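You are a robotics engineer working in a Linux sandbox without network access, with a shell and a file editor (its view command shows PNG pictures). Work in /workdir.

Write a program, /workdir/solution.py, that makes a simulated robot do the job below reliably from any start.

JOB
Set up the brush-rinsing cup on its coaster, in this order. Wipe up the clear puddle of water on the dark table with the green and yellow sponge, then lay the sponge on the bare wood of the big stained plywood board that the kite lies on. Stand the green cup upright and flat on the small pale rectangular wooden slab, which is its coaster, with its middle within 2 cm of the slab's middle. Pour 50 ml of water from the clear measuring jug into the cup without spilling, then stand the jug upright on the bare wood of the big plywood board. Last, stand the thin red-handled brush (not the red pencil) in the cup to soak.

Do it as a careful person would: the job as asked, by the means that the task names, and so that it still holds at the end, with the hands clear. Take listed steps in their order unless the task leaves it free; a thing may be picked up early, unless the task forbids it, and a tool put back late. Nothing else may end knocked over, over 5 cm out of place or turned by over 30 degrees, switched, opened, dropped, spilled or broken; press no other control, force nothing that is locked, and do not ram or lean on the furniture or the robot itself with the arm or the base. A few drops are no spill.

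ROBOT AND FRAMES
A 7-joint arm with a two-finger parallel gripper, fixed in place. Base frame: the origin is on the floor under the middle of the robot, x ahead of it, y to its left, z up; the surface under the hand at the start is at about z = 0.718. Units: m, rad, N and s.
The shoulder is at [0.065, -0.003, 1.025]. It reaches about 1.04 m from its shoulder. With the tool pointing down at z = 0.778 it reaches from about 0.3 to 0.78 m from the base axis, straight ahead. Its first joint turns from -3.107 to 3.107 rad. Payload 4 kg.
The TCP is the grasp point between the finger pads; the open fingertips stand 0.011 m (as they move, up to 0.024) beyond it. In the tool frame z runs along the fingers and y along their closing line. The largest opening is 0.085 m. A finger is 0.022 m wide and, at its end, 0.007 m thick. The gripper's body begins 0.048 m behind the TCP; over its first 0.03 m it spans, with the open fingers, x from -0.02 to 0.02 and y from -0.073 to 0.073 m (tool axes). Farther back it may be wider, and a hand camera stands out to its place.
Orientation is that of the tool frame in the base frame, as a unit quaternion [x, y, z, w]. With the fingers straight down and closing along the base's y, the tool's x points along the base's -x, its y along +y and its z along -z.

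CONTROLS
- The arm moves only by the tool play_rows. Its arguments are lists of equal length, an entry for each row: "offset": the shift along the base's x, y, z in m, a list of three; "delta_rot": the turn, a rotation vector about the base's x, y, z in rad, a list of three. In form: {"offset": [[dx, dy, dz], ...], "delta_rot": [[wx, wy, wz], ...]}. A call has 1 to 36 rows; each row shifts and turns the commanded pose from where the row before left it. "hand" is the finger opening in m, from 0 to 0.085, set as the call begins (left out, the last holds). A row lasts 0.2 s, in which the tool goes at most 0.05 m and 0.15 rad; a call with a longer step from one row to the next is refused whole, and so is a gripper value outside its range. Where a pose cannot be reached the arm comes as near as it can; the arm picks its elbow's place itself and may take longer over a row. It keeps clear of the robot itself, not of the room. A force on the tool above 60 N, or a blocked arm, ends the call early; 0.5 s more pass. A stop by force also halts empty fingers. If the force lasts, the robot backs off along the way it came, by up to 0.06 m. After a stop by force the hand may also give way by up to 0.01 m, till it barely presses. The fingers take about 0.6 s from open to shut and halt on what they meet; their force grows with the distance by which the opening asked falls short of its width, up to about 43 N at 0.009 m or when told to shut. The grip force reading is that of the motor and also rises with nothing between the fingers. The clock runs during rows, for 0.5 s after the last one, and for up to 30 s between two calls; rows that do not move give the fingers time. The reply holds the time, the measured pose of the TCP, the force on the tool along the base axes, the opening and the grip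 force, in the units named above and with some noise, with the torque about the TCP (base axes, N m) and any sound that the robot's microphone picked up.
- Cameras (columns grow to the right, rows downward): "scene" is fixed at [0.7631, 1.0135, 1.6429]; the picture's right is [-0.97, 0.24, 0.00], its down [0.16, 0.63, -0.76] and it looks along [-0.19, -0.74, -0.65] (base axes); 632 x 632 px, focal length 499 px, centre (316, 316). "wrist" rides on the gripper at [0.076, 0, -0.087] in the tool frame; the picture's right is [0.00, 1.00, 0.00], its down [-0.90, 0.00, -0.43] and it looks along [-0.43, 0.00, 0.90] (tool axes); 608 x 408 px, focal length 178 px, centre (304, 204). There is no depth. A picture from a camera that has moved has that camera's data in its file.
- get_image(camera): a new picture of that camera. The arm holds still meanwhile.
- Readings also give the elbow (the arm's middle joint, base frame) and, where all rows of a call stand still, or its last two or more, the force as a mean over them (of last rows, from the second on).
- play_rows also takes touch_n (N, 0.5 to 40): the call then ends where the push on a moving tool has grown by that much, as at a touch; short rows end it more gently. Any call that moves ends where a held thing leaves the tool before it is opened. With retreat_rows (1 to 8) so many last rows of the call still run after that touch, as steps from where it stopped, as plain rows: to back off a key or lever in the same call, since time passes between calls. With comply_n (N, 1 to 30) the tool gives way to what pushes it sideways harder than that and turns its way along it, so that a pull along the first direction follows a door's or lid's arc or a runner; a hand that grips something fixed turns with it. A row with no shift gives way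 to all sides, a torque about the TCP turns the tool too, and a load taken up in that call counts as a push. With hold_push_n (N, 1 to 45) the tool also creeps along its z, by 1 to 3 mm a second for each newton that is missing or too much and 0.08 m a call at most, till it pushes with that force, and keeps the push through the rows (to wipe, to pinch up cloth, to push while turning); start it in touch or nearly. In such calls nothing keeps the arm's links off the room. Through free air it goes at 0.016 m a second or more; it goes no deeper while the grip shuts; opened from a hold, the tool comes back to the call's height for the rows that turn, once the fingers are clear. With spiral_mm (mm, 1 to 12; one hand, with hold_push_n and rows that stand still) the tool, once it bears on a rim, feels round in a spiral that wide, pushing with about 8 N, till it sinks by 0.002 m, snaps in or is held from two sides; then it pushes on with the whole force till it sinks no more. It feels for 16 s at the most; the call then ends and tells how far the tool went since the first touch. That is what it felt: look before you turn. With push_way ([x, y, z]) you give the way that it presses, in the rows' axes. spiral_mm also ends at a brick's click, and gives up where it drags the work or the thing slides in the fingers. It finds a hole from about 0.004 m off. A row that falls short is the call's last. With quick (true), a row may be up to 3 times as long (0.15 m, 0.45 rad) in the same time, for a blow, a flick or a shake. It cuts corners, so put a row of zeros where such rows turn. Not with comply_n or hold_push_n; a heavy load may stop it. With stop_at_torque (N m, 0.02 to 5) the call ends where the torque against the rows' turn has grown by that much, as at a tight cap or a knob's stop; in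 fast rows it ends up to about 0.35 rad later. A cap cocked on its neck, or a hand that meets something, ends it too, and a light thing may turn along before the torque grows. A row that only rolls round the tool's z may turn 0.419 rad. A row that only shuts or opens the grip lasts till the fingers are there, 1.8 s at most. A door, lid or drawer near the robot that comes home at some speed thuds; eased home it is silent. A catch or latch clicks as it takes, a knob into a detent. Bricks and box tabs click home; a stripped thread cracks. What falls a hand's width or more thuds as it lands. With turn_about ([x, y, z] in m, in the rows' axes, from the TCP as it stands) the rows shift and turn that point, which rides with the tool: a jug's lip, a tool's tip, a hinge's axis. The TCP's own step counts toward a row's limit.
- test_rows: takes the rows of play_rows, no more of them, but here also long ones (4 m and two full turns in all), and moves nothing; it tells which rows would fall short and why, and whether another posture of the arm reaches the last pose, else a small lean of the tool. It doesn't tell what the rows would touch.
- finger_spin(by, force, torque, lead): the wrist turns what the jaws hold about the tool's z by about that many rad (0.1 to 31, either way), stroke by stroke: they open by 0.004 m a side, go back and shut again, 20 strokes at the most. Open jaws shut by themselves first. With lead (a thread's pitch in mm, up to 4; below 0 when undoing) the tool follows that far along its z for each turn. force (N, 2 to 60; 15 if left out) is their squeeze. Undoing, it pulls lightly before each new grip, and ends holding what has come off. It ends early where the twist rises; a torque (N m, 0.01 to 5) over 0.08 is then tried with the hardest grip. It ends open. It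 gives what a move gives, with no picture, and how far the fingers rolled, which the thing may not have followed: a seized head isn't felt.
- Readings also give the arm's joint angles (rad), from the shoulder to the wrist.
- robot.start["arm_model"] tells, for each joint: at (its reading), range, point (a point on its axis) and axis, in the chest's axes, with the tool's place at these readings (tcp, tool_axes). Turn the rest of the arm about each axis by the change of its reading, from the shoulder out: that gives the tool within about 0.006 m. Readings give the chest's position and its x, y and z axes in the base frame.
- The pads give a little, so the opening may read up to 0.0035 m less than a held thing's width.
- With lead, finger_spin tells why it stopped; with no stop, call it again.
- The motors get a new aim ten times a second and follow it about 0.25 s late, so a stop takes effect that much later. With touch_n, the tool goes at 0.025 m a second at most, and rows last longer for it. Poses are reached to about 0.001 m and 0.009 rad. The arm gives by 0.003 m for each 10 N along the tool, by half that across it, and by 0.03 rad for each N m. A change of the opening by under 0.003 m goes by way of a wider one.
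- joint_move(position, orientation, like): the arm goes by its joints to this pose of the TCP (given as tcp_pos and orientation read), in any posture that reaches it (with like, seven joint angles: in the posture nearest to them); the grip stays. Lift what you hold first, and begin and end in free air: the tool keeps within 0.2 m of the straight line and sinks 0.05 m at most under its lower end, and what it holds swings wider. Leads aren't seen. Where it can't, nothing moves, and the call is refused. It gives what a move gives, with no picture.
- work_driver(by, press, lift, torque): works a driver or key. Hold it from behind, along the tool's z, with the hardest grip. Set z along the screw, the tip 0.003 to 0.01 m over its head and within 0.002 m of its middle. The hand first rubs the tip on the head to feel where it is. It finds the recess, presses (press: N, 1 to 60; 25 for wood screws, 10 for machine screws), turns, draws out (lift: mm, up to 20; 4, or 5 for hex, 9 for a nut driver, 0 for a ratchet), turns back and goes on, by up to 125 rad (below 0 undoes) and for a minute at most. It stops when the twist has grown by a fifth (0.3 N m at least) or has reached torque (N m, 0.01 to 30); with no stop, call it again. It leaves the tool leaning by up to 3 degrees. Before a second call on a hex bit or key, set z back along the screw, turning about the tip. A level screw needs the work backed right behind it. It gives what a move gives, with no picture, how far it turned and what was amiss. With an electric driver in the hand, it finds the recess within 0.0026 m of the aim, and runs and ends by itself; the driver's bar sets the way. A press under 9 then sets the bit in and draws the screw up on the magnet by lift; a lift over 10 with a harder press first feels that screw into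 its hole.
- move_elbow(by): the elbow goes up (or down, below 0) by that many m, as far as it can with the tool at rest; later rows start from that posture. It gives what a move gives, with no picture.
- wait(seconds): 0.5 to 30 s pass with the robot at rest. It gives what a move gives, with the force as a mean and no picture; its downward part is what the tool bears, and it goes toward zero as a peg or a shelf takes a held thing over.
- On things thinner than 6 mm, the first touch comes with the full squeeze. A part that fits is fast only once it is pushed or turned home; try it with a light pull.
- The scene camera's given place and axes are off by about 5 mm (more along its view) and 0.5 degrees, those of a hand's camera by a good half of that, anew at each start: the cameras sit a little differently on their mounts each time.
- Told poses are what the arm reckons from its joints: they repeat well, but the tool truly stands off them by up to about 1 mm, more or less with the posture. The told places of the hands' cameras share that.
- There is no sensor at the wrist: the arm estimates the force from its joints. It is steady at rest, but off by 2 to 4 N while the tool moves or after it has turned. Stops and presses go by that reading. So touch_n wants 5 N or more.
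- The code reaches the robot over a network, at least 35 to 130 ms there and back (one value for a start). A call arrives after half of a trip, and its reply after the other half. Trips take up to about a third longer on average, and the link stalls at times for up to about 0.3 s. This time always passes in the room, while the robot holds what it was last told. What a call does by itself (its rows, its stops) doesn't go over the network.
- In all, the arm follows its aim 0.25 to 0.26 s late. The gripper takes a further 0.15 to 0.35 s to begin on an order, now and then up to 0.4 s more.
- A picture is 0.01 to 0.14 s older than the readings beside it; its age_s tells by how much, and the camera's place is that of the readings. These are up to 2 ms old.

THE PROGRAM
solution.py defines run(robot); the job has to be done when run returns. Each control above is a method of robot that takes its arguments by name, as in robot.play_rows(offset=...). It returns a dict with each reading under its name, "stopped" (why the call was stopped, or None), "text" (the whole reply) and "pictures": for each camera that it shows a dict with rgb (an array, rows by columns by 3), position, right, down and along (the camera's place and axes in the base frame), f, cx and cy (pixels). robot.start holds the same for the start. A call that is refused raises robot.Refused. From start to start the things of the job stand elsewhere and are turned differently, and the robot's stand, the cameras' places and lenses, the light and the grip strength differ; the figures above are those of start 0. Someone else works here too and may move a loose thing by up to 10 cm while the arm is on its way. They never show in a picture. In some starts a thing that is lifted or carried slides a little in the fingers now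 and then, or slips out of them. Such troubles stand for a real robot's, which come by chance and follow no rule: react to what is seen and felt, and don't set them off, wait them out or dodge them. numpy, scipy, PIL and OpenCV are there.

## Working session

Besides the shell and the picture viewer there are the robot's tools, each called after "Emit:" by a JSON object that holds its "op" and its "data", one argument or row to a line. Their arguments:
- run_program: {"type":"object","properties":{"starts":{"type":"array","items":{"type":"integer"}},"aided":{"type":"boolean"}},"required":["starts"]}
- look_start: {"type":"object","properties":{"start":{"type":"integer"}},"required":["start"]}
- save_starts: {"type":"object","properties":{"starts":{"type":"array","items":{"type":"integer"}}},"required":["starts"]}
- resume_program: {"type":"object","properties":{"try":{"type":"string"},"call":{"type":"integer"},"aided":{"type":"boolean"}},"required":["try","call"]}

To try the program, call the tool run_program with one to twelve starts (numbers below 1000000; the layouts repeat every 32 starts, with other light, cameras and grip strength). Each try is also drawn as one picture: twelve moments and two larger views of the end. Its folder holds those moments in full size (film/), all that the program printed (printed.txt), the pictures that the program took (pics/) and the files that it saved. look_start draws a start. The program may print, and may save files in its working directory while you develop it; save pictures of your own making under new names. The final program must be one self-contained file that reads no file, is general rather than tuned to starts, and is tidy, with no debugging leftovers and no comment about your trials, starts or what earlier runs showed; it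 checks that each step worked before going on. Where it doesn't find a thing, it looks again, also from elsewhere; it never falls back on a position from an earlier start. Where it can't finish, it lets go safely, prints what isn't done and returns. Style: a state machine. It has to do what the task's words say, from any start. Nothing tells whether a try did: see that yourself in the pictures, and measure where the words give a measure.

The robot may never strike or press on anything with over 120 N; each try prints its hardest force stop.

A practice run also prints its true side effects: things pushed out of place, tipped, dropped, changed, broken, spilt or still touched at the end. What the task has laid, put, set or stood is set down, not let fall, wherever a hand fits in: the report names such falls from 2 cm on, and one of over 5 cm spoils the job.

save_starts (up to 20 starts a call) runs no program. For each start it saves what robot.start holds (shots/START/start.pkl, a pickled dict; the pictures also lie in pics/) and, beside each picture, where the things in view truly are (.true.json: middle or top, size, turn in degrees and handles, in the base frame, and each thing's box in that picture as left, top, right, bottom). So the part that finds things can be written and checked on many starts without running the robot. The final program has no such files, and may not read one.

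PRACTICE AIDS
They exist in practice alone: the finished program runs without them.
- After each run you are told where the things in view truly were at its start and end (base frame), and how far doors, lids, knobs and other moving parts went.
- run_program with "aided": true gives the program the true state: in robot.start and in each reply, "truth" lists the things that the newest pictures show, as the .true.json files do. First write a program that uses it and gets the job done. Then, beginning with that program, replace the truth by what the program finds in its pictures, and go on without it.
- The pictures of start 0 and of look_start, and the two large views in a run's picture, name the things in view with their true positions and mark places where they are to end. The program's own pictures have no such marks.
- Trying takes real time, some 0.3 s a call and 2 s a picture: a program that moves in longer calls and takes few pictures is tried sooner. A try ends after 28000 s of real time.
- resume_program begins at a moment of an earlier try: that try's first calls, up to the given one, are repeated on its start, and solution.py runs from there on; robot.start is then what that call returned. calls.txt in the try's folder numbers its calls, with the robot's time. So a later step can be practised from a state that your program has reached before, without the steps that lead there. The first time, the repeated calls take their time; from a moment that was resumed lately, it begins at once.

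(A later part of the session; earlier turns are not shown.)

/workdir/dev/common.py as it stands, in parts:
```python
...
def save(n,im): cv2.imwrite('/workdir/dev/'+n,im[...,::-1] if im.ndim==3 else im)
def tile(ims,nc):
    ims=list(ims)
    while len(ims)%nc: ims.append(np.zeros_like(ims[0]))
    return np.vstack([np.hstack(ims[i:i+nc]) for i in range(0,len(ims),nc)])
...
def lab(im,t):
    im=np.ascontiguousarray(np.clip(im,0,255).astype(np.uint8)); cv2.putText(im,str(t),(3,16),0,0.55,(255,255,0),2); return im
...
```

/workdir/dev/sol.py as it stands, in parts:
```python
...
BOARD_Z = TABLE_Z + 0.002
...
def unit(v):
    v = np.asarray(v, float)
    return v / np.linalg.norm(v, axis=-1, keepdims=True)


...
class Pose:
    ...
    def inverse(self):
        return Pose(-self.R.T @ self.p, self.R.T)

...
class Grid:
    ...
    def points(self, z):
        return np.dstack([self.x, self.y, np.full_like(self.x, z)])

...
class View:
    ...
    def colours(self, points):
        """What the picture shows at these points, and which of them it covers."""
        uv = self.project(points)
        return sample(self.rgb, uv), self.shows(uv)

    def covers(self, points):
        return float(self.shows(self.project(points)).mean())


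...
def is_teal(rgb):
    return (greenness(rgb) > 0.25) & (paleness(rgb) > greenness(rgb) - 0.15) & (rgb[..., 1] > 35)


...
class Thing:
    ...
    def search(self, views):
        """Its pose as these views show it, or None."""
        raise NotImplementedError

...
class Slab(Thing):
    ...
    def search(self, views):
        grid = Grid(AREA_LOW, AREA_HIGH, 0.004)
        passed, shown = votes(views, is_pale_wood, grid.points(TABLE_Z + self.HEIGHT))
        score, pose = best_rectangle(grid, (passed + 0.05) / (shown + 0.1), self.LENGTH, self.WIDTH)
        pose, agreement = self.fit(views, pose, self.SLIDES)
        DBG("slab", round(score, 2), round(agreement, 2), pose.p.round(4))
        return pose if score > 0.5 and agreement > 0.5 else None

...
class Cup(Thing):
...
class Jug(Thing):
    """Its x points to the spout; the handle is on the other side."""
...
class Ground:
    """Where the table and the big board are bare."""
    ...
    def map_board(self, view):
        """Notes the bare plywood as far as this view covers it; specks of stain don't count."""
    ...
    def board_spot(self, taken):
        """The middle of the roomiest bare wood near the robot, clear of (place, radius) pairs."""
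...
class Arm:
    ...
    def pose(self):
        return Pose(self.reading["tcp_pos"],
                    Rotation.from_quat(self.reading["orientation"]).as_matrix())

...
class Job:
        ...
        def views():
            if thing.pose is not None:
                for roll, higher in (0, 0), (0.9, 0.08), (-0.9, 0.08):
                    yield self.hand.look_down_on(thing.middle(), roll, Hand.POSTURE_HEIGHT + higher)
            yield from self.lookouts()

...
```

```bash
cd /workdir/dev; cat > t.py <<'E'
from common import *
from sol import *
V=views(9); slab=Slab(); slab.pose=slab.search([V[17]]); cup=Cup(slab); ims=[]
for i in (36,38,48): cup.search([V[i]])
v=V[38]; im=v.rgb.copy(); im[is_teal(im)]=(255,0,255)
G=Ground(); 
for v in V[:5]: G.map_board(v)
rgb,_=V[4].colours(G.grid.points(BOARD_Z)); rgb[G.board]*=(0.5,0.5,1); print(G.board_spot([]))
G.map_board(V[15]); r2,_=V[15].colours(G.grid.points(BOARD_Z)); r2[G.board]*=(0.5,0.5,1); print(G.board_spot([]))
ims=[lab(V[38].rgb,38),lab(im,38),lab(V[15].rgb,15),lab(cv2.resize(rgb[130:,80:320],(608,408)),''),lab(cv2.resize(r2[130:,80:320],(608,408)),'')]
J=Jug(); P=J.search(V[5:8]+[V[25]])
x,z=np.meshgrid(np.linspace(-.13,-.04,304),np.linspace(.165,.165-.09*408/304,408)); pts=P(np.dstack([x,0*x,z]))
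o=sorted(range(27),key=lambda i:-V[i].covers(pts[::20,::20])**3*abs(unit(P.inverse()(V[i].pose.p)-[-.08,0,.12])[1])/np.linalg.norm(P.inverse()(V[i].pose.p)-[-.08,0,.12]))[:8]
row=[]
for i in o:
    s=np.sign(P.inverse()(V[i].pose.p)[1]); im=lab((V[i].colours(pts+P.R[:,1]*s*.009)[0]-50)*2.2,i)
    for r in np.arange(-.12,-.04,.02): cv2.line(im,(int((r+.13)/.09*304),0),(int((r+.13)/.09*304),408),(0,255,0),1)
    for h in np.arange(.16,.04,-.02): cv2.line(im,(0,int((.165-h)/.09*304)),(304,int((.165-h)/.09*304)),(0,255,0),1)
    row.append(im)
ims+=[np.hstack(row[k:k+2]) for k in range(0,8,2)]
save('a.png',tile(ims,3))
E
python t.py
```

```text
slab 0.82 0.99 [0.3665 0.2052 0.718 ]
cup 0.69 [0.3665 0.2061 0.727 ]
cup 0.22 [0.332  0.2219 0.727 ]
cup 0.19 [0.3323 0.2256 0.727 ]
[ 0.693 -0.052]
[ 0.693 -0.052]
jug 0.0201 0.98 [0.4464 0.4219 0.718 ] 89.4
```

View /workdir/dev/a.png

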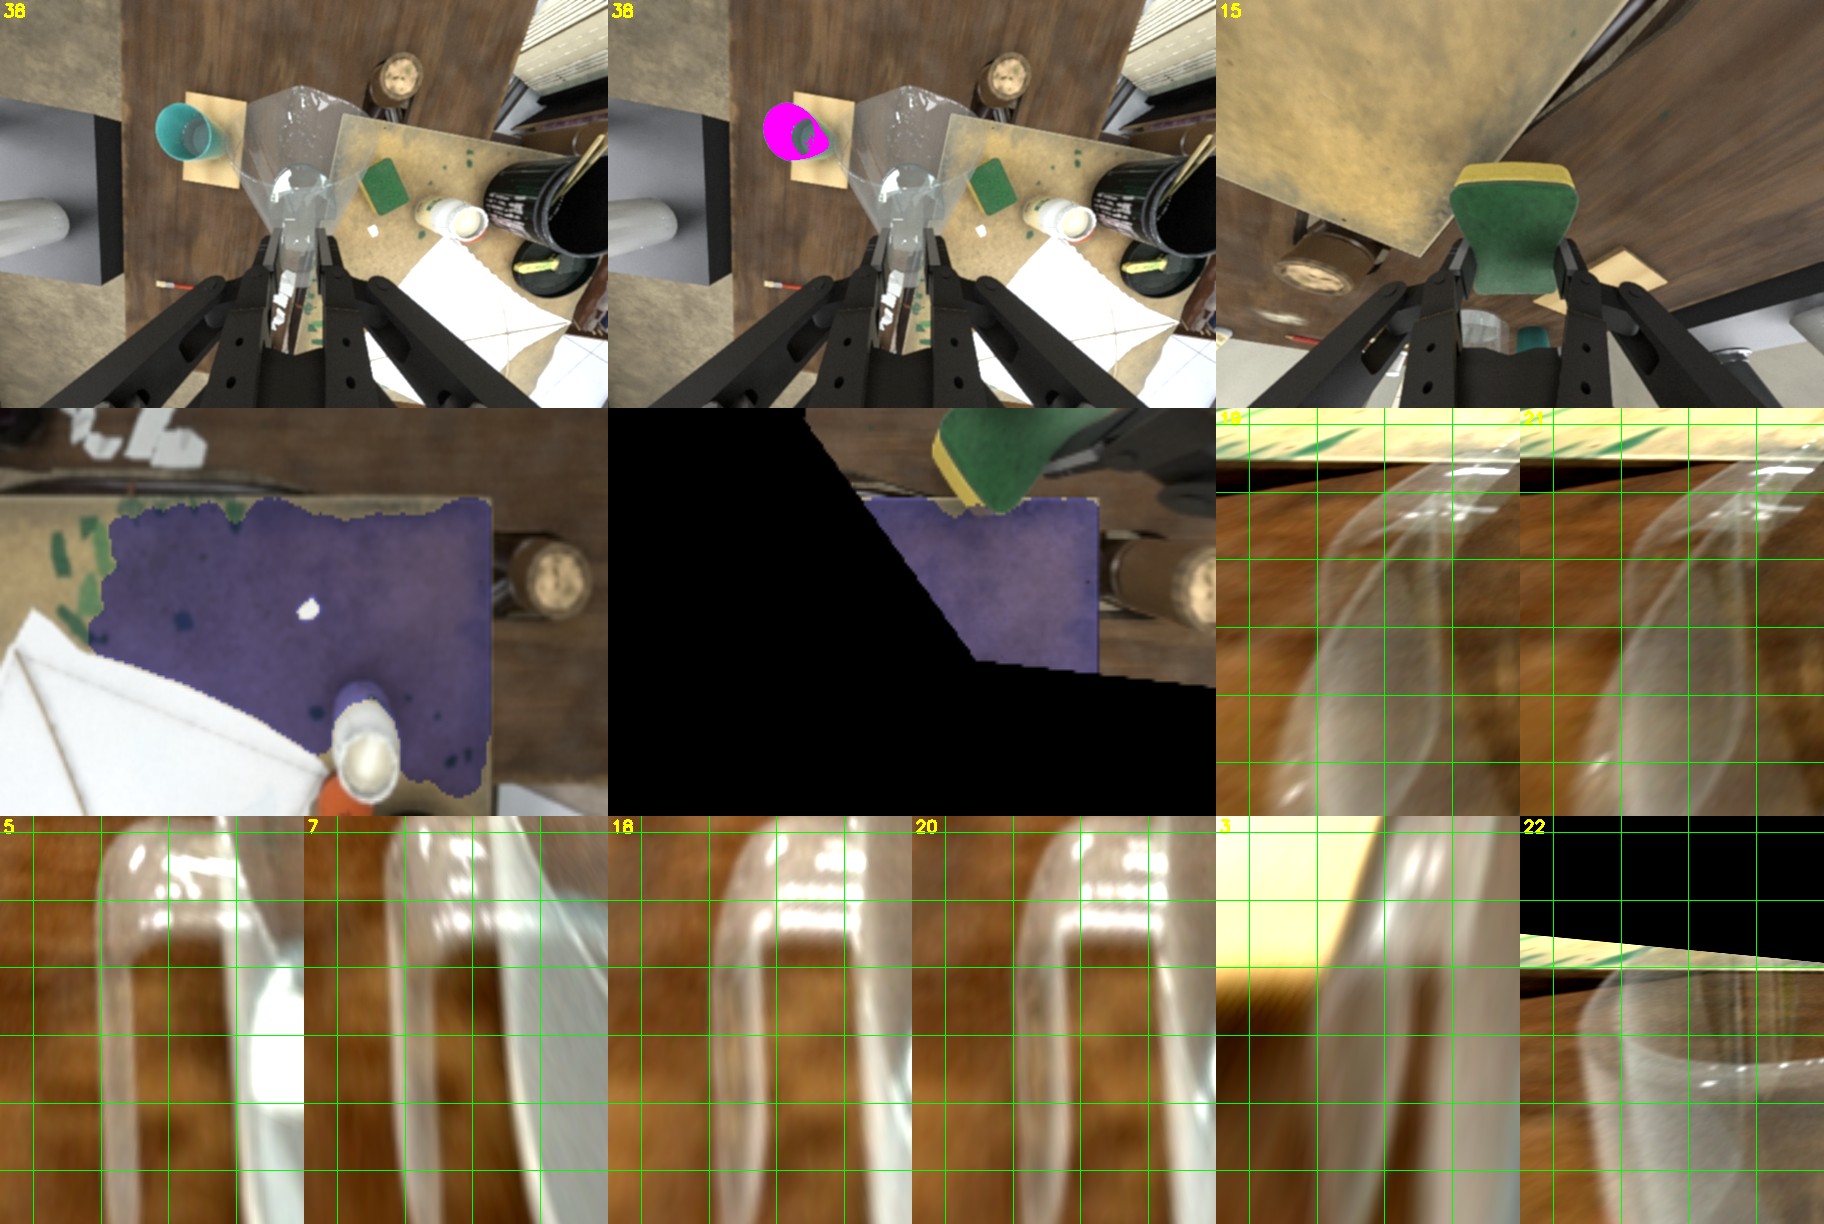

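```bash
cd /workdir/dev && wc -l parts/*.py && cat parts/00_head.py parts/05_const.py parts/07_dbg.py parts/10_geometry.py parts/20_camera.py parts/22_edges.py
```

```text
   18 parts/00_head.py
   13 parts/05_const.py
   20 parts/07_dbg.py
   91 parts/10_geometry.py
  201 parts/20_camera.py
   76 parts/22_edges.py
  439 parts/30_things.py
  192 parts/40_arm.py
  215 parts/50_hand.py
  654 parts/60_job.py
 1919 total
"""Wipes up the puddle and sets up the brush-rinsing cup on its coaster."""

import collections
import contextlib
import copy
import enum
import itertools

import cv2
import numpy as np
from scipy import ndimage, optimize
from scipy.spatial import cKDTree
from scipy.spatial.transform import Rotation

UP = np.array([0.0, 0.0, 1.0])
TABLE_Z = 0.718
BOARD_Z = TABLE_Z + 0.002


AREA_LOW, AREA_HIGH = (0.12, -0.52), (0.92, 0.92)
TABLE_COLOUR = np.array([98.0, 78.0, 59.0])

WIDEST = 0.085
PAD_CORNER = np.array([-0.011, 0.0, 0.024])
MOUNT_SPREAD = [0.003, 0.003, 0.004, 0.006, 0.006, 0.006]
FINGER_OUTLINE_OPEN = np.array([[0.26, 0.08], [0.50, 0.08], [0.78, 0.38], [1.15, 0.40],
                                [1.85, 1.10], [1.85, 1.30], [0.00, 1.30], [0.00, 0.60],
                                [0.40, 0.62], [0.26, 0.36]])
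FINGER_OUTLINE_SHUT = np.array([[0.00, 0.02], [0.14, 0.02], [0.26, 0.22], [0.60, 0.33],
                                [1.60, 1.00], [1.85, 1.30], [0.00, 1.30], [0.00, 0.60],
                                [0.00, 0.62], [0.00, 0.36]])
def DBG(*a): print(*a,file=_LOG()); _LOG().flush()
_PICS=[]; _F=[]; _N=[0]
def _LOG():
    if not _F: _F.append(open('log.txt','w'))
    return _F[0]
_print=print
def _print2(*a,**k):
    _print(*a,**k)
    if 'file' not in k: DBG('PRINT',*a)
def DBG_PIC(arm):
    import json
    _N[0]+=1
    _PICS.append(dict(gap=arm.gap,mount=list(arm.mount),gains=[float(x) for x in arm.gains],p=list(arm.pose.p),R=arm.pose.R.tolist(),t=arm.reading['t'])); json.dump(_PICS,open('picmeta.json','w'))
    DBG('   pic',len(_PICS)-1)
def DBG_READING(arm,opt):
    l=arm.reading; _N[0]+=1
    extra={k:v for k,v in l.items() if k not in ('t','tcp_pos','contact_force','ft_torque','finger_gap','finger_force','joint angles','stopped','text','pictures','truth','arm_model','elbow','chest position','chest axes','orientation',"joints allow a turn about the tool's z of",'mean force')}
    DBG('     .',_N[0],l['t'],l['tcp_pos'],'F',l['contact_force'],'g',l['finger_gap'],l['finger_force'],'q',np.round(l['joint angles'],1).tolist(),opt or '',str(extra).replace("the force on the tool changed by as much as was asked; the commanded pose now lies on the row's line, as far along as the tool go",'touch')[:250] if extra else '')
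if __name__!='sol': print=_print2
else: DBG=print

# ---------------------------------------------------------------- geometry

def unit(v):
    v = np.asarray(v, float)
    return v / np.linalg.norm(v, axis=-1, keepdims=True)


def turn(vector):
    return Rotation.from_rotvec(vector).as_matrix()


def turn_between(start, end):
    return Rotation.from_matrix(end @ start.T).as_rotvec()


def wrap(angle):
    return (angle + np.pi) % (2 * np.pi) - np.pi


def heading(angle):
    return np.array([np.cos(angle), np.sin(angle), 0.0])


def bearing(v):
    return float(np.arctan2(v[1], v[0]))


def at_height(p, z):
    return np.array([p[0], p[1], z], float)


def apart(a, b):
    return float(np.hypot(a[0] - b[0], a[1] - b[1]))


def tool_axes(yaw, lean=0.0):
    """Fingers down with the camera's side toward yaw; lean points the fingers toward yaw."""
    return turn(yaw * UP) @ np.diag([1.0, -1.0, -1.0]) @ turn([0, lean, 0])


def circle(radius, z, count=72):
    a = np.linspace(0, 2 * np.pi, count, endpoint=False)
    return np.c_[radius * np.cos(a), radius * np.sin(a), np.full(count, z)]


class Pose:
    """A rigid placement: origin p, and axes as the columns of R."""

    def __init__(self, p, R=None):
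        self.p = np.array(p, float)
        self.R = np.eye(3) if R is None else np.array(R, float)

    def __matmul__(self, other):
        return Pose(self.p + self.R @ other.p, self.R @ other.R)

    def __call__(self, points):
        return np.asarray(points, float) @ self.R.T + self.p

    def inverse(self):
        return Pose(-self.R.T @ self.p, self.R.T)

    def shifted(self, by):
        return Pose(self.p + by, self.R)

    def raised_to(self, z):
        return Pose(at_height(self.p, z), self.R)

    def nudged(self, step):
        """Shifted and turned by six small numbers, in its own axes."""
        return self @ Pose(step[:3], turn(step[3:]))

    def toward(self, other, share):
        return Pose(self.p + share * (other.p - self.p),
                    turn(share * turn_between(self.R, other.R)) @ self.R)

    def gap_to(self, other):
        return np.linalg.norm(other.p - self.p), np.linalg.norm(turn_between(self.R, other.R))

    @property
    def yaw(self):
        return bearing(self.R[:, 0])

    @property
    def tilt(self):
        return float(np.arccos(np.clip(self.R[2, 2], -1, 1)))


def standing(p, z, yaw=0.0):
    return Pose(at_height(p, z), turn(yaw * UP))


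# ---------------------------------------------------------------- pictures

class Grid:
    """A level raster in the base frame; rows run along x, columns along y."""

    def __init__(self, low, high, step):
        self.low, self.step = np.array(low[:2], float), step
        self.x, self.y = np.meshgrid(np.arange(low[0], high[0], step),
                                     np.arange(low[1], high[1], step), indexing="ij")

    @classmethod
    def around(cls, p, half, step):
        return cls(np.asarray(p[:2]) - half, np.asarray(p[:2]) + half, step)

    def points(self, z):
        return np.dstack([self.x, self.y, np.full_like(self.x, z)])

    def places(self, mask):
        return np.c_[self.x[mask], self.y[mask]]

    def peak(self, layer):
        cell = np.unravel_index(np.argmax(layer), layer.shape)
        return np.array([self.x[cell], self.y[cell]])

    def inside(self, polygon):
        corners = np.round((polygon - self.low)[:, ::-1] / self.step).astype(np.int32)
        return cv2.fillPoly(np.zeros(self.x.shape, np.uint8), [corners], 1) > 0

    def distance_to(self, p):
        return np.hypot(self.x - p[0], self.y - p[1])

    def read(self, layer, points, outside=0.0):
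        cells = (np.asarray(points)[..., :2] - self.low) / self.step
        return ndimage.map_coordinates(layer.astype(np.float32), np.moveaxis(cells, -1, 0),
                                       order=1, cval=outside)


def sample(image, uv):
    uv = np.asarray(uv, np.float32)
    flat = uv.reshape(-1, uv.shape[-2], 2)
    out = cv2.remap(image, flat, None, cv2.INTER_LINEAR, borderMode=cv2.BORDER_CONSTANT)
    return out.reshape(uv.shape[:-1] + image.shape[2:])


def blur(image, sigma):
    return cv2.GaussianBlur(image.astype(np.float32), (0, 0), sigma)


def disc(radius):
    size = 2 * int(round(radius)) + 1
    return cv2.getStructuringElement(cv2.MORPH_ELLIPSE, (size, size))


def morph(mask, operation, radius):
    return cv2.morphologyEx(mask.astype(np.uint8), operation, disc(radius)) > 0


def blobs(mask, least):
    labels, count = ndimage.label(mask)
    sizes = np.bincount(labels.ravel())
    return [labels == i for i in np.argsort(-sizes) if i and sizes[i] >= least]


class View:
    """One picture with the place of its camera."""

    def __init__(self, picture, mount=None, gains=1.0, gap=None):
        self.rgb = (np.asarray(picture["rgb"]) * gains).astype(np.float32)
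        axes = np.c_[picture["right"], picture["down"], picture["along"]]
        self.told = Pose(picture["position"], Rotation.from_matrix(axes).as_matrix())
        self.pose = self.told if mount is None else self.told.nudged(mount)
        self.f = float(picture["f"])
        self.centre = np.array([picture["cx"], picture["cy"]]) - 0.5
        self.open = np.zeros(self.rgb.shape[:2], np.float32)
        self.open[2:-2, 2:-2] = 1
        if gap is not None:
            self.hide_fingers(gap)

    def hide_fingers(self, gap):
        share = np.clip(gap / WIDEST, 0, 1)
        outline = share * FINGER_OUTLINE_OPEN + (1 - share) * FINGER_OUTLINE_SHUT
        for side in (-1, 1):
            corners = outline * [side, 1] * self.f + self.centre
            cv2.fillPoly(self.open, [np.round(corners).astype(np.int32)], 0)

    def without(self, *bodies):
        """The same view, but blind where these convex bodies are in the way."""
        view = copy.copy(self)
        view.open = self.open.copy()
        for points in bodies:
            hull = cv2.convexHull(np.round(self.project(points)).astype(np.int32))
            cv2.fillPoly(view.open, [hull], 0)
            cv2.polylines(view.open, [hull], True, 0, 5)
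        return view

    def project(self, points):
        local = (np.asarray(points, float) - self.pose.p) @ self.pose.R
        nearest = 0.02 * np.abs(local[..., :2]).max(-1, keepdims=True) + 1e-6
        return self.f * local[..., :2] / np.maximum(local[..., 2:], nearest) + self.centre

    def rays(self, uv):
        xy = (np.asarray(uv, float) - self.centre) / self.f
        return unit(np.concatenate([xy, np.ones_like(xy[..., :1])], -1) @ self.pose.R.T)

    def on_level(self, uv, z):
        """The points at height z that these pixels show."""
        rays = self.rays(uv)
        return self.pose.p + rays * (z - self.pose.p[2]) / np.minimum(rays[..., 2:], -1e-6)

    def shows(self, uv):
        return sample(self.open, uv) > 0.99

    def colours(self, points):
        """What the picture shows at these points, and which of them it covers."""
        uv = self.project(points)
        return sample(self.rgb, uv), self.shows(uv)

    def covers(self, points):
        return float(self.shows(self.project(points)).mean())


def brightness(rgb):
    return np.log(rgb.mean(-1) + 20)


def greenness(rgb):
    return np.log((rgb[..., 1] + 8) / (rgb[..., 0] + 8))


def paleness(rgb):
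    """Rises where clear plastic or water veils the brown wood, whatever the light."""
    return np.log((rgb[..., 2] + 8) / (rgb[..., 0] + 8))


def tealness(rgb):
    return (rgb[..., 1] + rgb[..., 2]) / 2 - rgb[..., 0]


def redness(rgb):
    return rgb[..., 0] - 1.25 * rgb[..., 1]


def sponginess(rgb):
    """High for both the green and the yellow of the sponge."""
    return 2 * greenness(rgb) - paleness(rgb)


def is_teal(rgb):
    return (greenness(rgb) > 0.25) & (paleness(rgb) > greenness(rgb) - 0.15) & (rgb[..., 1] > 35)


def is_sponge(rgb):
    return (sponginess(rgb) > 0.5) & (paleness(rgb) < greenness(rgb) - 0.2) & (rgb[..., 1] > 35)


def is_red(rgb):
    return (greenness(rgb) < -0.48) & (rgb[..., 0] > 70)


def is_pale_wood(rgb):
    return (rgb.mean(-1) > 115) & (paleness(rgb) < -0.22) & (np.abs(greenness(rgb) + 0.13) < 0.13)


def is_plywood(rgb):
    return (rgb.mean(-1) > 105) & (paleness(rgb) < -0.17) & (np.abs(greenness(rgb) + 0.1) < 0.1)


def is_table(rgb):
    return ((np.abs(brightness(rgb) - brightness(TABLE_COLOUR) + 0.1) < 0.4)
            & (np.abs(paleness(rgb) - paleness(TABLE_COLOUR)) < 0.14)
            & (np.abs(greenness(rgb) - greenness(TABLE_COLOUR) + 0.01) < 0.075))


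def is_veiled(rgb):
    return (np.abs(paleness(rgb) + 0.13) < 0.19) & (np.abs(sponginess(rgb)) < 0.15)


def votes(views, test, points):
    """For each point: in how many views its colour passes the test, and how many show it."""
    passed, shown = 0, 0
    for view in views:
        rgb, seen = view.colours(points)
        passed, shown = passed + (test(rgb) & seen), shown + seen
    return passed, shown


def share_of(views, test, points):
    passed, shown = votes(views, test, points)
    return passed.sum() / max(shown.sum(), 1)


def colour_gains(views):
    """Factors that take the light's strength and cast out of the pictures."""
    grid = Grid(AREA_LOW, AREA_HIGH, 0.005)
    rgb = np.vstack([rgb[seen] for rgb, seen in (v.colours(grid.points(TABLE_Z)) for v in views)])
    gains = TABLE_COLOUR.mean() / np.median(rgb.mean(-1))
    for _ in range(3):
        gains = TABLE_COLOUR / np.median(rgb[is_table(rgb * gains)], 0)
    return gains


def silhouette(view, pose, shape, count=90):
    """Points of a convex shape, spread evenly round its outline in this view."""
    uv = view.project(pose(shape))
    order = cv2.convexHull(uv.astype(np.float32), returnPoints=False).ravel()
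    order = np.r_[order, order[0]]
    run = np.r_[0, np.cumsum(np.linalg.norm(np.diff(uv[order], axis=0), axis=1))]
    marks = np.linspace(0, run[-1], count, endpoint=False)
    return np.transpose([np.interp(marks, run, column) for column in shape[order].T])


class Edge:
    """What an outline looks like in a picture: a fall from inside to outside, or a bright line."""

    STEP = 0.25

    def __init__(self, view, layer, contrast, line=False, usable=True):
        self.view, self.layer, self.contrast = view, layer.astype(np.float32), contrast
        self.line, self.usable = line, usable

    def response(self, uv, normal, reach):
        """Offsets along the normals, and how strong the edge is there (1 is just enough)."""
        offsets = np.arange(-reach - 5, reach + 5.01, self.STEP)
        spots = uv[:, None] + offsets[:, None] * normal[:, None]
        along = (normal[:, ::-1] * [1, -1])[:, None]
        profile = np.mean([sample(self.layer, spots + k * along) for k in range(-2, 3)], 0)
        order = 2 if self.line else 1
        sigma = (1.0 if self.line else 0.8) / self.STEP
        strength = -ndimage.gaussian_filter1d(profile - profile.mean(1, keepdims=True), sigma,
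                                              axis=1, order=order) / self.STEP ** order
        strength *= ndimage.minimum_filter1d(self.view.shows(spots), 21, axis=1)
        inner = np.abs(offsets) <= reach
        return offsets[inner], strength[:, inner] / self.contrast

    def find(self, uv, reach):
        """Where the edge runs near a closed curve: pixels, normals, and which of them count."""
        tangent = unit(np.roll(uv, -1, 0) - np.roll(uv, 1, 0) + 1e-9)
        normal = np.c_[tangent[:, 1], -tangent[:, 0]]
        normal *= np.sign(np.sum(normal * (uv - uv.mean(0))))
        offsets, strength = self.response(uv, normal, reach)
        best = np.argmax(strength * (1 - 0.4 * (offsets / reach) ** 2), 1)
        best, rows = np.clip(best, 1, len(offsets) - 2), np.arange(len(uv))
        left, peak, right = (strength[rows, best + k] for k in (-1, 0, 1))
        fine = np.clip((right - left) / np.maximum(2 * (2 * peak - left - right), 1e-6), -2, 2)
        found = uv + (offsets[best] + fine * self.STEP)[:, None] * normal
        return found, normal, (peak > 1) & self.usable


def fit_outlines(edges, pixels, spread, reaches=(8, 5, 3, 2)):
    """Finds the step from a guess that lays its outlines on their edges.

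    pixels(step) gives a closed curve for each edge; spread tells how far off each number may be.
    Returns the step and, for each edge, the share of its points that agree.
    """
    scale = np.diag(spread)[:, np.nonzero(spread)[0]]
    values = np.zeros(scale.shape[1])
    for reach in reaches:
        targets = [edge.find(uv, reach) for edge, uv in zip(edges, pixels(scale @ values))]

        def offsets(v):
            return [np.sum((uv - found) * normal, 1) * counts
                    for uv, (found, normal, counts) in zip(pixels(scale @ v), targets)]

        values = optimize.least_squares(lambda v: np.concatenate(offsets(v) + [0.3 * v]), values,
                                        loss="cauchy", f_scale=0.2 * reach, max_nfev=20).x
    agreement = [np.mean((np.abs(e) < 1.0) & t[2]) for e, t in zip(offsets(values), targets)]
    return scale @ values, np.array(agreement)


def fit_pose(edges, curves, pose, spread, reaches=(8, 5, 3, 2)):
    """Moves a thing until its curves lie on their edges. Returns its pose and the agreement."""
    step, agreement = fit_outlines(
        edges, lambda s: [e.view.project(pose.nudged(s)(c)) for e, c in zip(edges, curves)],
        spread, reaches)
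    return pose.nudged(step), agreement
```

```bash
cd /workdir/dev && cat parts/30_things.py
```

```text
# ---------------------------------------------------------------- things

def box(length, width, height):
    """The corners of a box that stands on its origin."""
    return np.array([[x, y, z] for x in (-0.5, 0.5) for y in (-0.5, 0.5) for z in (0, 1)]
                    ) * [length, width, height]


def patch(xs, ys, z):
    return np.array([[x, y, z] for x in xs for y in ys], float)


def box_surface(length, width, height):
    xs, ys = (np.linspace(-d / 2, d / 2, int(d / 0.008) + 2) for d in (length, width))
    return np.vstack([patch(xs, ys, z) for z in np.arange(height, 0, -0.015)])


def rectangle(length, width, z):
    """Points along the edges of a level rectangle."""
    xs, ys = (np.linspace(-d / 2, d / 2, int(d / 0.005) + 2) for d in (length, width))
    return np.vstack([patch(xs, ys[[0, -1]], z), patch(xs[[0, -1]], ys, z)])


def vessel_surface(foot_radius, rim_radius, height):
    rings = np.linspace((foot_radius, 0), (rim_radius, height), int(height / 0.012) + 1)
    return np.vstack([circle(radius, z, 32) for radius, z in rings])


def best_rectangle(grid, evidence, length, width):
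    """The pose at which a rectangle has the most evidence inside and the least round it."""
    border = 0.012
    half = int((np.hypot(length, width) / 2 + border) / grid.step) + 2
    x, y = np.mgrid[-half:half + 1, -half:half + 1] * grid.step
    best = (-np.inf, None)
    for yaw in np.radians(np.arange(-90, 90, 6)):
        beyond = np.maximum(np.abs(x * np.cos(yaw) + y * np.sin(yaw)) - length / 2,
                            np.abs(y * np.cos(yaw) - x * np.sin(yaw)) - width / 2)
        inside, around = beyond <= 0, (beyond > 0) & (beyond < border)
        score = cv2.filter2D(evidence.astype(np.float32), -1,
                             inside / inside.sum() - around / around.sum())
        if score.max() > best[0]:
            best = (score.max(), standing(grid.peak(score), TABLE_Z, yaw))
    return best


class Thing:
    """A thing of the job, with its convex shape and points all over its surface."""

    name, shape, surface = "", None, None
    SLIDES = [0.01, 0.01, 0, 0, 0, 0.15]

    def __init__(self):
        self.pose = None

    def body(self):
        return self.pose(self.shape)

    def middle(self):
        return self.body().mean(0)

    def edge(self, view):
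        raise NotImplementedError

    def curve(self, view, pose):
        return silhouette(view, pose, self.shape)

    def fit(self, views, pose, spread, reaches=(8, 5, 3, 2)):
        """The pose tuned to these views, and how well the best of them agrees."""
        shares = np.array([view.covers(pose(self.curve(view, pose))) for view in views])
        views = [view for view, share in zip(views, shares) if share > 0.3]
        if not views:
            return pose, 0.0
        pose, agreement = fit_pose([self.edge(v) for v in views],
                                   [self.curve(v, pose) for v in views], pose, spread, reaches)
        return pose, np.max(agreement / np.maximum(shares[shares > 0.3], 0.8))

    def search(self, views):
        """Its pose as these views show it, or None."""
        raise NotImplementedError

    def in_hand(self, view, tool, pose):
        """Its pose in the fingers, given the one expected, or None where it has left them."""
        raise NotImplementedError


class Slab(Thing):
    name = "slab"
    LENGTH, WIDTH, HEIGHT = 0.16, 0.11, 0.009
    shape, surface = box(LENGTH, WIDTH, HEIGHT), box_surface(LENGTH, WIDTH, HEIGHT)

    def edge(self, view):
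        return Edge(view, view.rgb[..., 0], 10)

    def search(self, views):
        grid = Grid(AREA_LOW, AREA_HIGH, 0.004)
        passed, shown = votes(views, is_pale_wood, grid.points(TABLE_Z + self.HEIGHT))
        score, pose = best_rectangle(grid, (passed + 0.05) / (shown + 0.1), self.LENGTH, self.WIDTH)
        pose, agreement = self.fit(views, pose, self.SLIDES)
        DBG("slab", round(score, 2), round(agreement, 2), pose.p.round(4))
        return pose if score > 0.5 and agreement > 0.5 else None

    def distance(self, points):
        """How far these points lie outside its edges, seen from above."""
        local = (np.asarray(points)[..., :2] - self.pose.p[:2]) @ self.pose.R[:2, :2]
        return (np.abs(local) - [self.LENGTH / 2, self.WIDTH / 2]).max(-1)

    def lies_unmoved(self, view):
        inner, outer = (self.pose(rectangle(self.LENGTH + d, self.WIDTH + d, self.HEIGHT))
                        for d in (-0.016, 0.024))
        DBG("slab unmoved", share_of([view], is_table, inner), share_of([view], is_pale_wood, outer))
        return (share_of([view], is_table, inner) < 0.15
                and share_of([view], is_pale_wood, outer) < 0.15)

    def level_at(self, spot):
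        """The height at which a thing rests there."""
        return TABLE_Z + self.HEIGHT * (self.pose is not None and self.distance(spot) < 0)


class Sponge(Thing):
    name = "sponge"
    LENGTH, WIDTH, THICKNESS = 0.097, 0.065, 0.03

    def __init__(self, slab):
        super().__init__()
        self.slab = slab
        self.width, self.height = self.WIDTH, self.THICKNESS

    @property
    def shape(self):
        core = box(self.LENGTH - 0.02, self.width - 0.02, self.height)
        return np.vstack([corner + circle(0.01, 0, 16) for corner in core])

    @property
    def surface(self):
        return box_surface(self.LENGTH, self.width, self.height)

    def edge(self, view):
        return Edge(view, np.clip(sponginess(view.rgb), 0.2, 0.6), 0.04)

    def search(self, views):
        """Looks for it lying flat, and then lying on its side."""
        grid = Grid(AREA_LOW, AREA_HIGH, 0.004)
        before = self.width, self.height
        for self.width, self.height in (self.WIDTH, self.THICKNESS), (self.THICKNESS, self.WIDTH):
            passed, shown = votes(views, is_sponge, grid.points(TABLE_Z + 0.7 * self.height))
            score, pose = best_rectangle(grid, passed / (shown + 0.1), self.LENGTH, self.width)
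            pose, agreement = self.fit(views, pose.raised_to(self.slab.level_at(pose.p)),
                                       self.SLIDES, (12, 8, 5, 3))
            DBG("sponge", round(score, 2), round(agreement, 2), pose.p.round(4))
            if score > 0.4 and agreement > 0.4:
                return pose
        self.width, self.height = before
        return None

    def in_hand(self, view, tool, pose):
        return pose if share_of([view], is_sponge, pose(self.surface)) > 0.6 else None


class Cup(Thing):
    name = "cup"
    RADIUS, FOOT, HEIGHT = 0.0393, 0.032, 0.0847
    BORE, TAPER, FLOOR = 0.0308, 0.074, 0.003
    shape = np.vstack([circle(RADIUS, HEIGHT), circle(FOOT, 0.002)])
    surface = vessel_surface(FOOT, RADIUS, HEIGHT)
    SLIDES = [0.01, 0.01, 0, 0, 0, 0]

    def __init__(self, slab):
        super().__init__()
        self.slab = slab

    def edge(self, view):
        return Edge(view, tealness(view.rgb), 5)

    def search(self, views):
        grid = Grid(AREA_LOW, AREA_HIGH, 0.003)
        evidence = 0
        for height in (0.005, self.HEIGHT):
            passed, shown = votes(views, is_teal, grid.points(TABLE_Z + height))
            evidence = evidence + passed / (shown + 0.1)
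        spot = grid.peak(cv2.filter2D(evidence, -1, disc(self.RADIUS / grid.step)))
        pose, _ = self.fit(views, standing(spot, self.slab.level_at(spot)), self.SLIDES, (16, 8))
        pose, agreement = self.fit(views, pose, self.SLIDES, (4, 2))
        DBG("cup", round(agreement, 2), pose.p.round(4))
        return pose if agreement > 0.5 else None

    def in_hand(self, view, tool, pose):
        return pose if share_of([view], is_teal, pose(self.surface)) > 0.3 else None

    def content(self, view):
        """The millilitres of water in it, read from the water line on its far wall."""
        def water_line(height):
            return view.project(self.pose(circle(self.BORE + self.TAPER * height, height)))

        fits = []
        for start in np.arange(0.012, 0.08, 0.008):
            mouth = view.on_level(water_line(start), self.pose.p[2] + self.HEIGHT) - self.pose.p
            visible = np.hypot(mouth[:, 0], mouth[:, 1]) < 0.031
            if visible.mean() > 0.12:
                edge = Edge(view, -paleness(view.rgb), 0.05, usable=visible)
                (rise,), (agreement,) = fit_outlines([edge], lambda s: [water_line(start + s[0])],
                                                     [0.02], (3, 2, 2))
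                fits.append((agreement / visible.mean() - 10 * abs(rise), start + rise))
        DBG("level", np.round(sorted(fits)[-3:], 4).tolist())
        if not fits or max(fits)[0] < 0.6:
            raise Trouble("the water line in the cup is not to be seen")
        low, high = self.BORE + self.TAPER * np.array([self.FLOOR, max(fits)[1]])
        return 1e6 * np.pi * (high ** 3 - low ** 3) / (3 * self.TAPER)


class Jug(Thing):
    """Its x points to the spout; the handle is on the other side."""

    name = "jug"
    RADIUS, FOOT, HEIGHT = 0.0588, 0.052, 0.1446
    RIM = circle(RADIUS + np.interp(np.abs(wrap(np.radians(np.arange(0, 360, 3)))),
                                    np.radians([0, 4, 8, 12, 16, 22, 28, 44]),
                                    [0.0113, 0.0109, 0.009, 0.0069, 0.0048, 0.0023, 0.0009, 0]),
                 HEIGHT, 120)
    HANDLE = np.vstack([patch(np.linspace(-0.068, -0.097, 5), [-0.006, 0.006], 0.13)]
                       + [patch([-0.097], [-0.006, 0.006], z) for z in np.arange(0.04, 0.13, 0.01)])
    LIP = RIM[0]
    shape = np.vstack([RIM, circle(FOOT, 0.0)])
    surface = np.vstack([vessel_surface(FOOT, RADIUS, HEIGHT), LIP, HANDLE * [1.05, 1.8, 1]])

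    def edge(self, view):
        sheen = np.log(view.rgb[..., 2] + 20) - 0.5 * np.log(view.rgb[..., 0] + 20)
        return Edge(view, sheen, 0.005, line=True)

    def curve(self, view, pose):
        return self.RIM

    def search(self, views):
        grid = Grid(AREA_LOW, AREA_HIGH, 0.002)
        ridges = [np.clip(blur(brightness(v.rgb), 0.7) - blur(brightness(v.rgb), 1.6), -0.03, 0.03)
                  * v.open for v in views]
        lines = sum(sample(r, v.project(grid.points(TABLE_Z + self.HEIGHT)))
                    for v, r in zip(views, ridges))
        ring = np.exp(-((np.hypot(*np.mgrid[-34:35, -34:35]) - self.RADIUS / grid.step)) ** 2)
        veiled, shown = votes(views, is_veiled, grid.points(TABLE_Z + 0.02))
        score = cv2.filter2D(lines, -1, ring / ring.sum()) * blur(veiled / (shown + 0.1), 10)
        spot = grid.peak(score)

        def likeness(yaw):
            pose = standing(spot, TABLE_Z, yaw)
            spout = sum(sample(r, v.project(pose(self.RIM))).sum() for v, r in zip(views, ridges))
            veiled, shown = votes(views, is_veiled, pose(self.HANDLE))
            return 3 * spout + np.mean(veiled - 0.6 * shown)

        pose = standing(spot, TABLE_Z, max(np.radians(np.arange(0, 360, 4)), key=likeness))
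        pose, agreement = self.fit(views, pose, self.SLIDES, (4, 3, 2))
        DBG("jug", round(score.max(), 4), round(agreement, 2), pose.p.round(4), round(np.degrees(pose.yaw), 1))
        return pose if agreement > 0.45 else None

    def in_hand(self, view, tool, pose):
        """The jug can swing down between the pads, so its rim is sought at many angles."""
        edge, rim = self.edge(view), (tool.inverse() @ pose)(self.RIM)
        spread = [0.004, 0.001, 0.004, 0.005, 0.2, 0.005]
        best = (0.0, None)
        for swing in np.radians([0, 4, -4, 8, -8, *range(12, 50, 4)]):
            moved, (agreement,) = fit_pose([edge], [rim], tool.nudged([0, 0, 0, 0, -swing, 0]),
                                           spread, (12, 8, 5, 3, 2))
            best = max(best, (agreement, moved), key=lambda entry: entry[0])
            if agreement > 0.75:
                break
        DBG("jug in hand", round(best[0], 2), ((best[1].p - tool.p) @ tool.R).round(4), np.degrees(turn_between(tool.R, best[1].R) @ tool.R).round(2))
        return best[1] @ tool.inverse() @ pose if best[0] > 0.5 else None

    def stands_at(self, view, pose):
        """On pale wood its rim hardly shows, but the round of water in its foot does."""
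        def mean_paleness(*radii):
            rgb, seen = view.colours(pose(np.vstack([circle(r, 0.012) for r in radii])))
            return np.where(seen, paleness(rgb), np.nan).reshape(len(radii), -1).mean(0)

        step = mean_paleness(0.03, 0.035, 0.04) - mean_paleness(0.064, 0.07)
        DBG("jug stands", np.mean(step > 0.08), np.nanmedian(step))
        return np.mean(step > 0.08) > 0.6


class Brush(Thing):
    """Its origin is the tip of the bristles, and its x points out of them."""

    name = "brush"
    LENGTH, HEAD, THICKNESS = 0.173, 0.038, 0.007
    shape = box(LENGTH, 0.013, THICKNESS) - [LENGTH / 2, 0, THICKNESS / 2]
    surface = patch(np.linspace(-LENGTH, 0, 24), [0], 0)
    BRISTLES = patch(np.linspace(-0.015, -0.005, 5), [-0.003, 0, 0.003], 0)
    FERRULE = patch(np.linspace(-0.033, -0.025, 4), [-0.003, 0, 0.003], 0)

    def search(self, views):
        """Looks for a red stick with a metal ferrule and pale bristles, which no pencil has."""
        grid = Grid(AREA_LOW, AREA_HIGH, 0.0015)
        level = TABLE_Z + self.THICKNESS / 2
        passed, shown = votes(views, is_red, grid.points(level))
        best = (0.5, None)
        for blob in blobs(morph(passed > 0.4 * shown, cv2.MORPH_CLOSE, 3), 120):
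            places = grid.places(blob)
            middle = places.mean(0)
            axes = np.linalg.svd(places - middle, full_matrices=False)[2]
            along, across = axes @ (places - middle).T
            if not 0.07 < np.ptp(along) < 0.15 or across.std() > 0.004:
                continue
            for way, end in (axes[0], along.max()), (-axes[0], -along.min()):
                pose = standing(middle + (end + self.HEAD) * way, level, bearing(way))
                score = (share_of(views, is_pale_wood, pose(self.BRISTLES))
                         * share_of(views, lambda rgb: paleness(rgb) > -0.3, pose(self.FERRULE)))
                DBG("brush", round(score, 2), round(np.ptp(along), 3), pose.p.round(4))
                best = max(best, (score, pose), key=lambda entry: entry[0])
        return best[1]

    def in_hand(self, view, tool, pose):
        """Its slide and swing between the pads, from where its tip and the red's two ends show."""
        def angle(points):
            local = tool.inverse()(points) - eye
            return np.arctan2(local[:, 0], local[:, 2])

        eye = tool.inverse()(view.pose.p)
        angles = np.arange(-1.15, 0.41, 0.001)
        fan = (eye + 0.15 * np.c_[np.sin(angles), 0 * angles, np.cos(angles)]) * [1, 0, 1]
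        strips = [view.colours(tool(fan + [0, y, 0]))[0] for y in np.arange(-0.004, 0.0041, 0.001)]
        rgb = max(strips, key=lambda strip: np.maximum(redness(strip), 0).sum())
        red = ndimage.binary_opening(greenness(rgb) < -0.45, iterations=8)
        red = ndimage.binary_closing(red, iterations=60)
        if red.sum() < 400:
            return None
        butt, neck = angles[blobs(red, 1)[0]][[0, -1]]
        change = np.linalg.norm(ndimage.gaussian_filter1d(rgb, 4, axis=0, order=1), axis=1)
        head = np.ptp(angle(pose([[0, 0, 0], [-self.HEAD, 0, 0]])))
        tip = angles[np.argmax(change * np.exp(-(((angles - neck) / head - 1) / 0.3) ** 2))]
        pinch = tool @ Pose(PAD_CORNER)
        marks = [[-self.LENGTH, 0, 0], [-self.HEAD, 0, 0], [0, 0, 0]]

        def placed(slide, swing):
            return pinch.nudged([0, 0, 0, 0, swing, 0]) @ pinch.inverse() @ pose @ Pose([slide, 0, 0])

        fit = optimize.least_squares(
            lambda v: np.r_[(angle(placed(*v)(marks)) - [butt, neck, tip]) / [0.02, 0.003, 0.003],
                            v / [0.01, 0.1]], [0.0, 0.0], loss="soft_l1", x_scale=[0.01, 0.1])
        DBG("brush in hand", fit.x.round(4), fit.fun.round(1))
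        return placed(*fit.x)

    def stands_in(self, cup, views):
        """Whether every view shows its handle leaning out of the cup, in one and the same way."""
        def likeness(yaw, lean):
            up = np.sin(lean) * heading(yaw) + np.cos(lean) * UP
            rest = cup.pose.p + cup.HEIGHT * UP + 0.0335 * heading(yaw)
            shaft = rest + np.linspace(0.005, 0.06, 12)[:, None] * up
            return min(sample(red, view.project(shaft)).mean() for view, red in zip(views, reds))

        reds = [morph(is_red(v.rgb), cv2.MORPH_DILATE, 2).astype(np.float32) for v in views]
        best = max(likeness(yaw, lean) for yaw in np.radians(np.arange(0, 360, 3))
                   for lean in np.radians(np.arange(6, 42, 4)))
        DBG("brush stands", best)
        return best > 0.7


def find_water(views, grid, least_area):
    """The wet patches of the table, largest first. Water looks pale from every side; gloss not."""
    veil, light, tint = np.full((3, *grid.x.shape), np.inf)
    table = 0
    for view in views:
        rgb, seen = view.colours(grid.points(TABLE_Z))
        rgb, seen = blur(rgb, 1.0), ndimage.minimum_filter(seen, 5)
        wood = seen & is_table(rgb)
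        table = table + 2.0 * wood - seen
        if wood.any():
            for least, measure in (veil, paleness), (light, brightness), (tint, sponginess):
                layer = measure(rgb)
                np.minimum(least, layer - np.median(layer[wood]), out=least, where=seen)
    wet = (np.abs(veil - 0.28) < 0.16) & (np.abs(light - 0.2) < 0.35) & (tint < 0.04)
    wet = morph(wet, cv2.MORPH_OPEN, 1)
    patches = []
    for blob in blobs(wet, least_area / grid.step ** 2):
        around = morph(blob, cv2.MORPH_DILATE, 0.012 / grid.step) & ~wet & np.isfinite(veil)
        if around.any() and np.mean(table[around] >= 0) > 0.7:
            patches.append(grid.places(ndimage.binary_fill_holes(blob)))
    return patches


class Ground:
    """Where the table and the big board are bare."""

    def __init__(self):
        self.grid = Grid(AREA_LOW, AREA_HIGH, 0.003)
        self.table, self.board = np.zeros((2, *self.grid.x.shape), bool)

    def map_table(self, views, unblocked_views, puddle):
        """What the things of the job stand on counts as table."""
        points = self.grid.points(TABLE_Z)
        passed, shown = votes(unblocked_views, is_table, points)
        bare = (passed >= 0.5 * shown) & (votes(views, is_table, points)[1] > 0)
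        bare |= cKDTree(puddle).query(points[..., :2], distance_upper_bound=0.01)[0] < 0.01
        self.table = blur(bare, 1.5) > 0.5

    def map_board(self, view):
        """Notes the bare plywood as far as this view covers it; specks of stain don't count."""
        rgb, seen = view.colours(self.grid.points(BOARD_Z))
        seen &= self.grid.distance_to(view.pose.p) < 1.3 * (view.pose.p[2] - BOARD_Z)
        bare = np.where(seen, is_plywood(rgb), self.board)
        bare = morph(morph(bare, cv2.MORPH_OPEN, 1), cv2.MORPH_CLOSE, 3)
        bare &= ~(seen & (rgb.min(-1) > 170) & ~is_plywood(rgb))
        areas = blobs(morph(bare, cv2.MORPH_OPEN, 5), 0.03 / self.grid.step ** 2)
        if areas:
            self.board = areas[0]

    def is_on_board(self, thing):
        board = ndimage.binary_fill_holes(self.board)
        return self.grid.read(board, thing.pose(thing.surface)).mean() > 0.85

    def board_spot(self, taken):
        """The middle of the roomiest bare wood near the robot, clear of (place, radius) pairs."""
        bare = self.board.copy()
        for place, radius in taken:
            bare &= self.grid.distance_to(place) > radius
        room = ndimage.distance_transform_edt(np.pad(bare, 1))[1:-1, 1:-1] * self.grid.step
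        if room.max() < 0.05:
            raise Trouble("no bare wood is free on the big board")
        return self.grid.peak(np.minimum(room, 0.082) - 0.06 * self.grid.distance_to([0, 0]))


def fit_mount(views, things):
    """How the hand camera sits on its mount: the step that makes its views of things agree."""
    pairs = [(view, k, thing.curve(view, thing.pose))
             for view in views for k, thing in enumerate(things)]
    pairs = [(view, k, curve) for view, k, curve in pairs if view.covers(things[k].pose(curve)) > 0.5]

    def pixels(step):
        for view in views:
            view.pose = view.told.nudged(step[:6])
        poses = [thing.pose.nudged(s) for thing, s in zip(things, step[6:].reshape(-1, 6))]
        return [view.project(poses[k](curve)) for view, k, curve in pairs]

    step, agreement = fit_outlines([things[k].edge(view) for view, k, _ in pairs], pixels,
                                   MOUNT_SPREAD + sum((thing.SLIDES for thing in things), []),
                                   (12, 8, 5, 3, 2))
    pixels(step)
    DBG("mount", np.round(step[:6] * 1000, 2), agreement.round(2))
    return step[:6]
```

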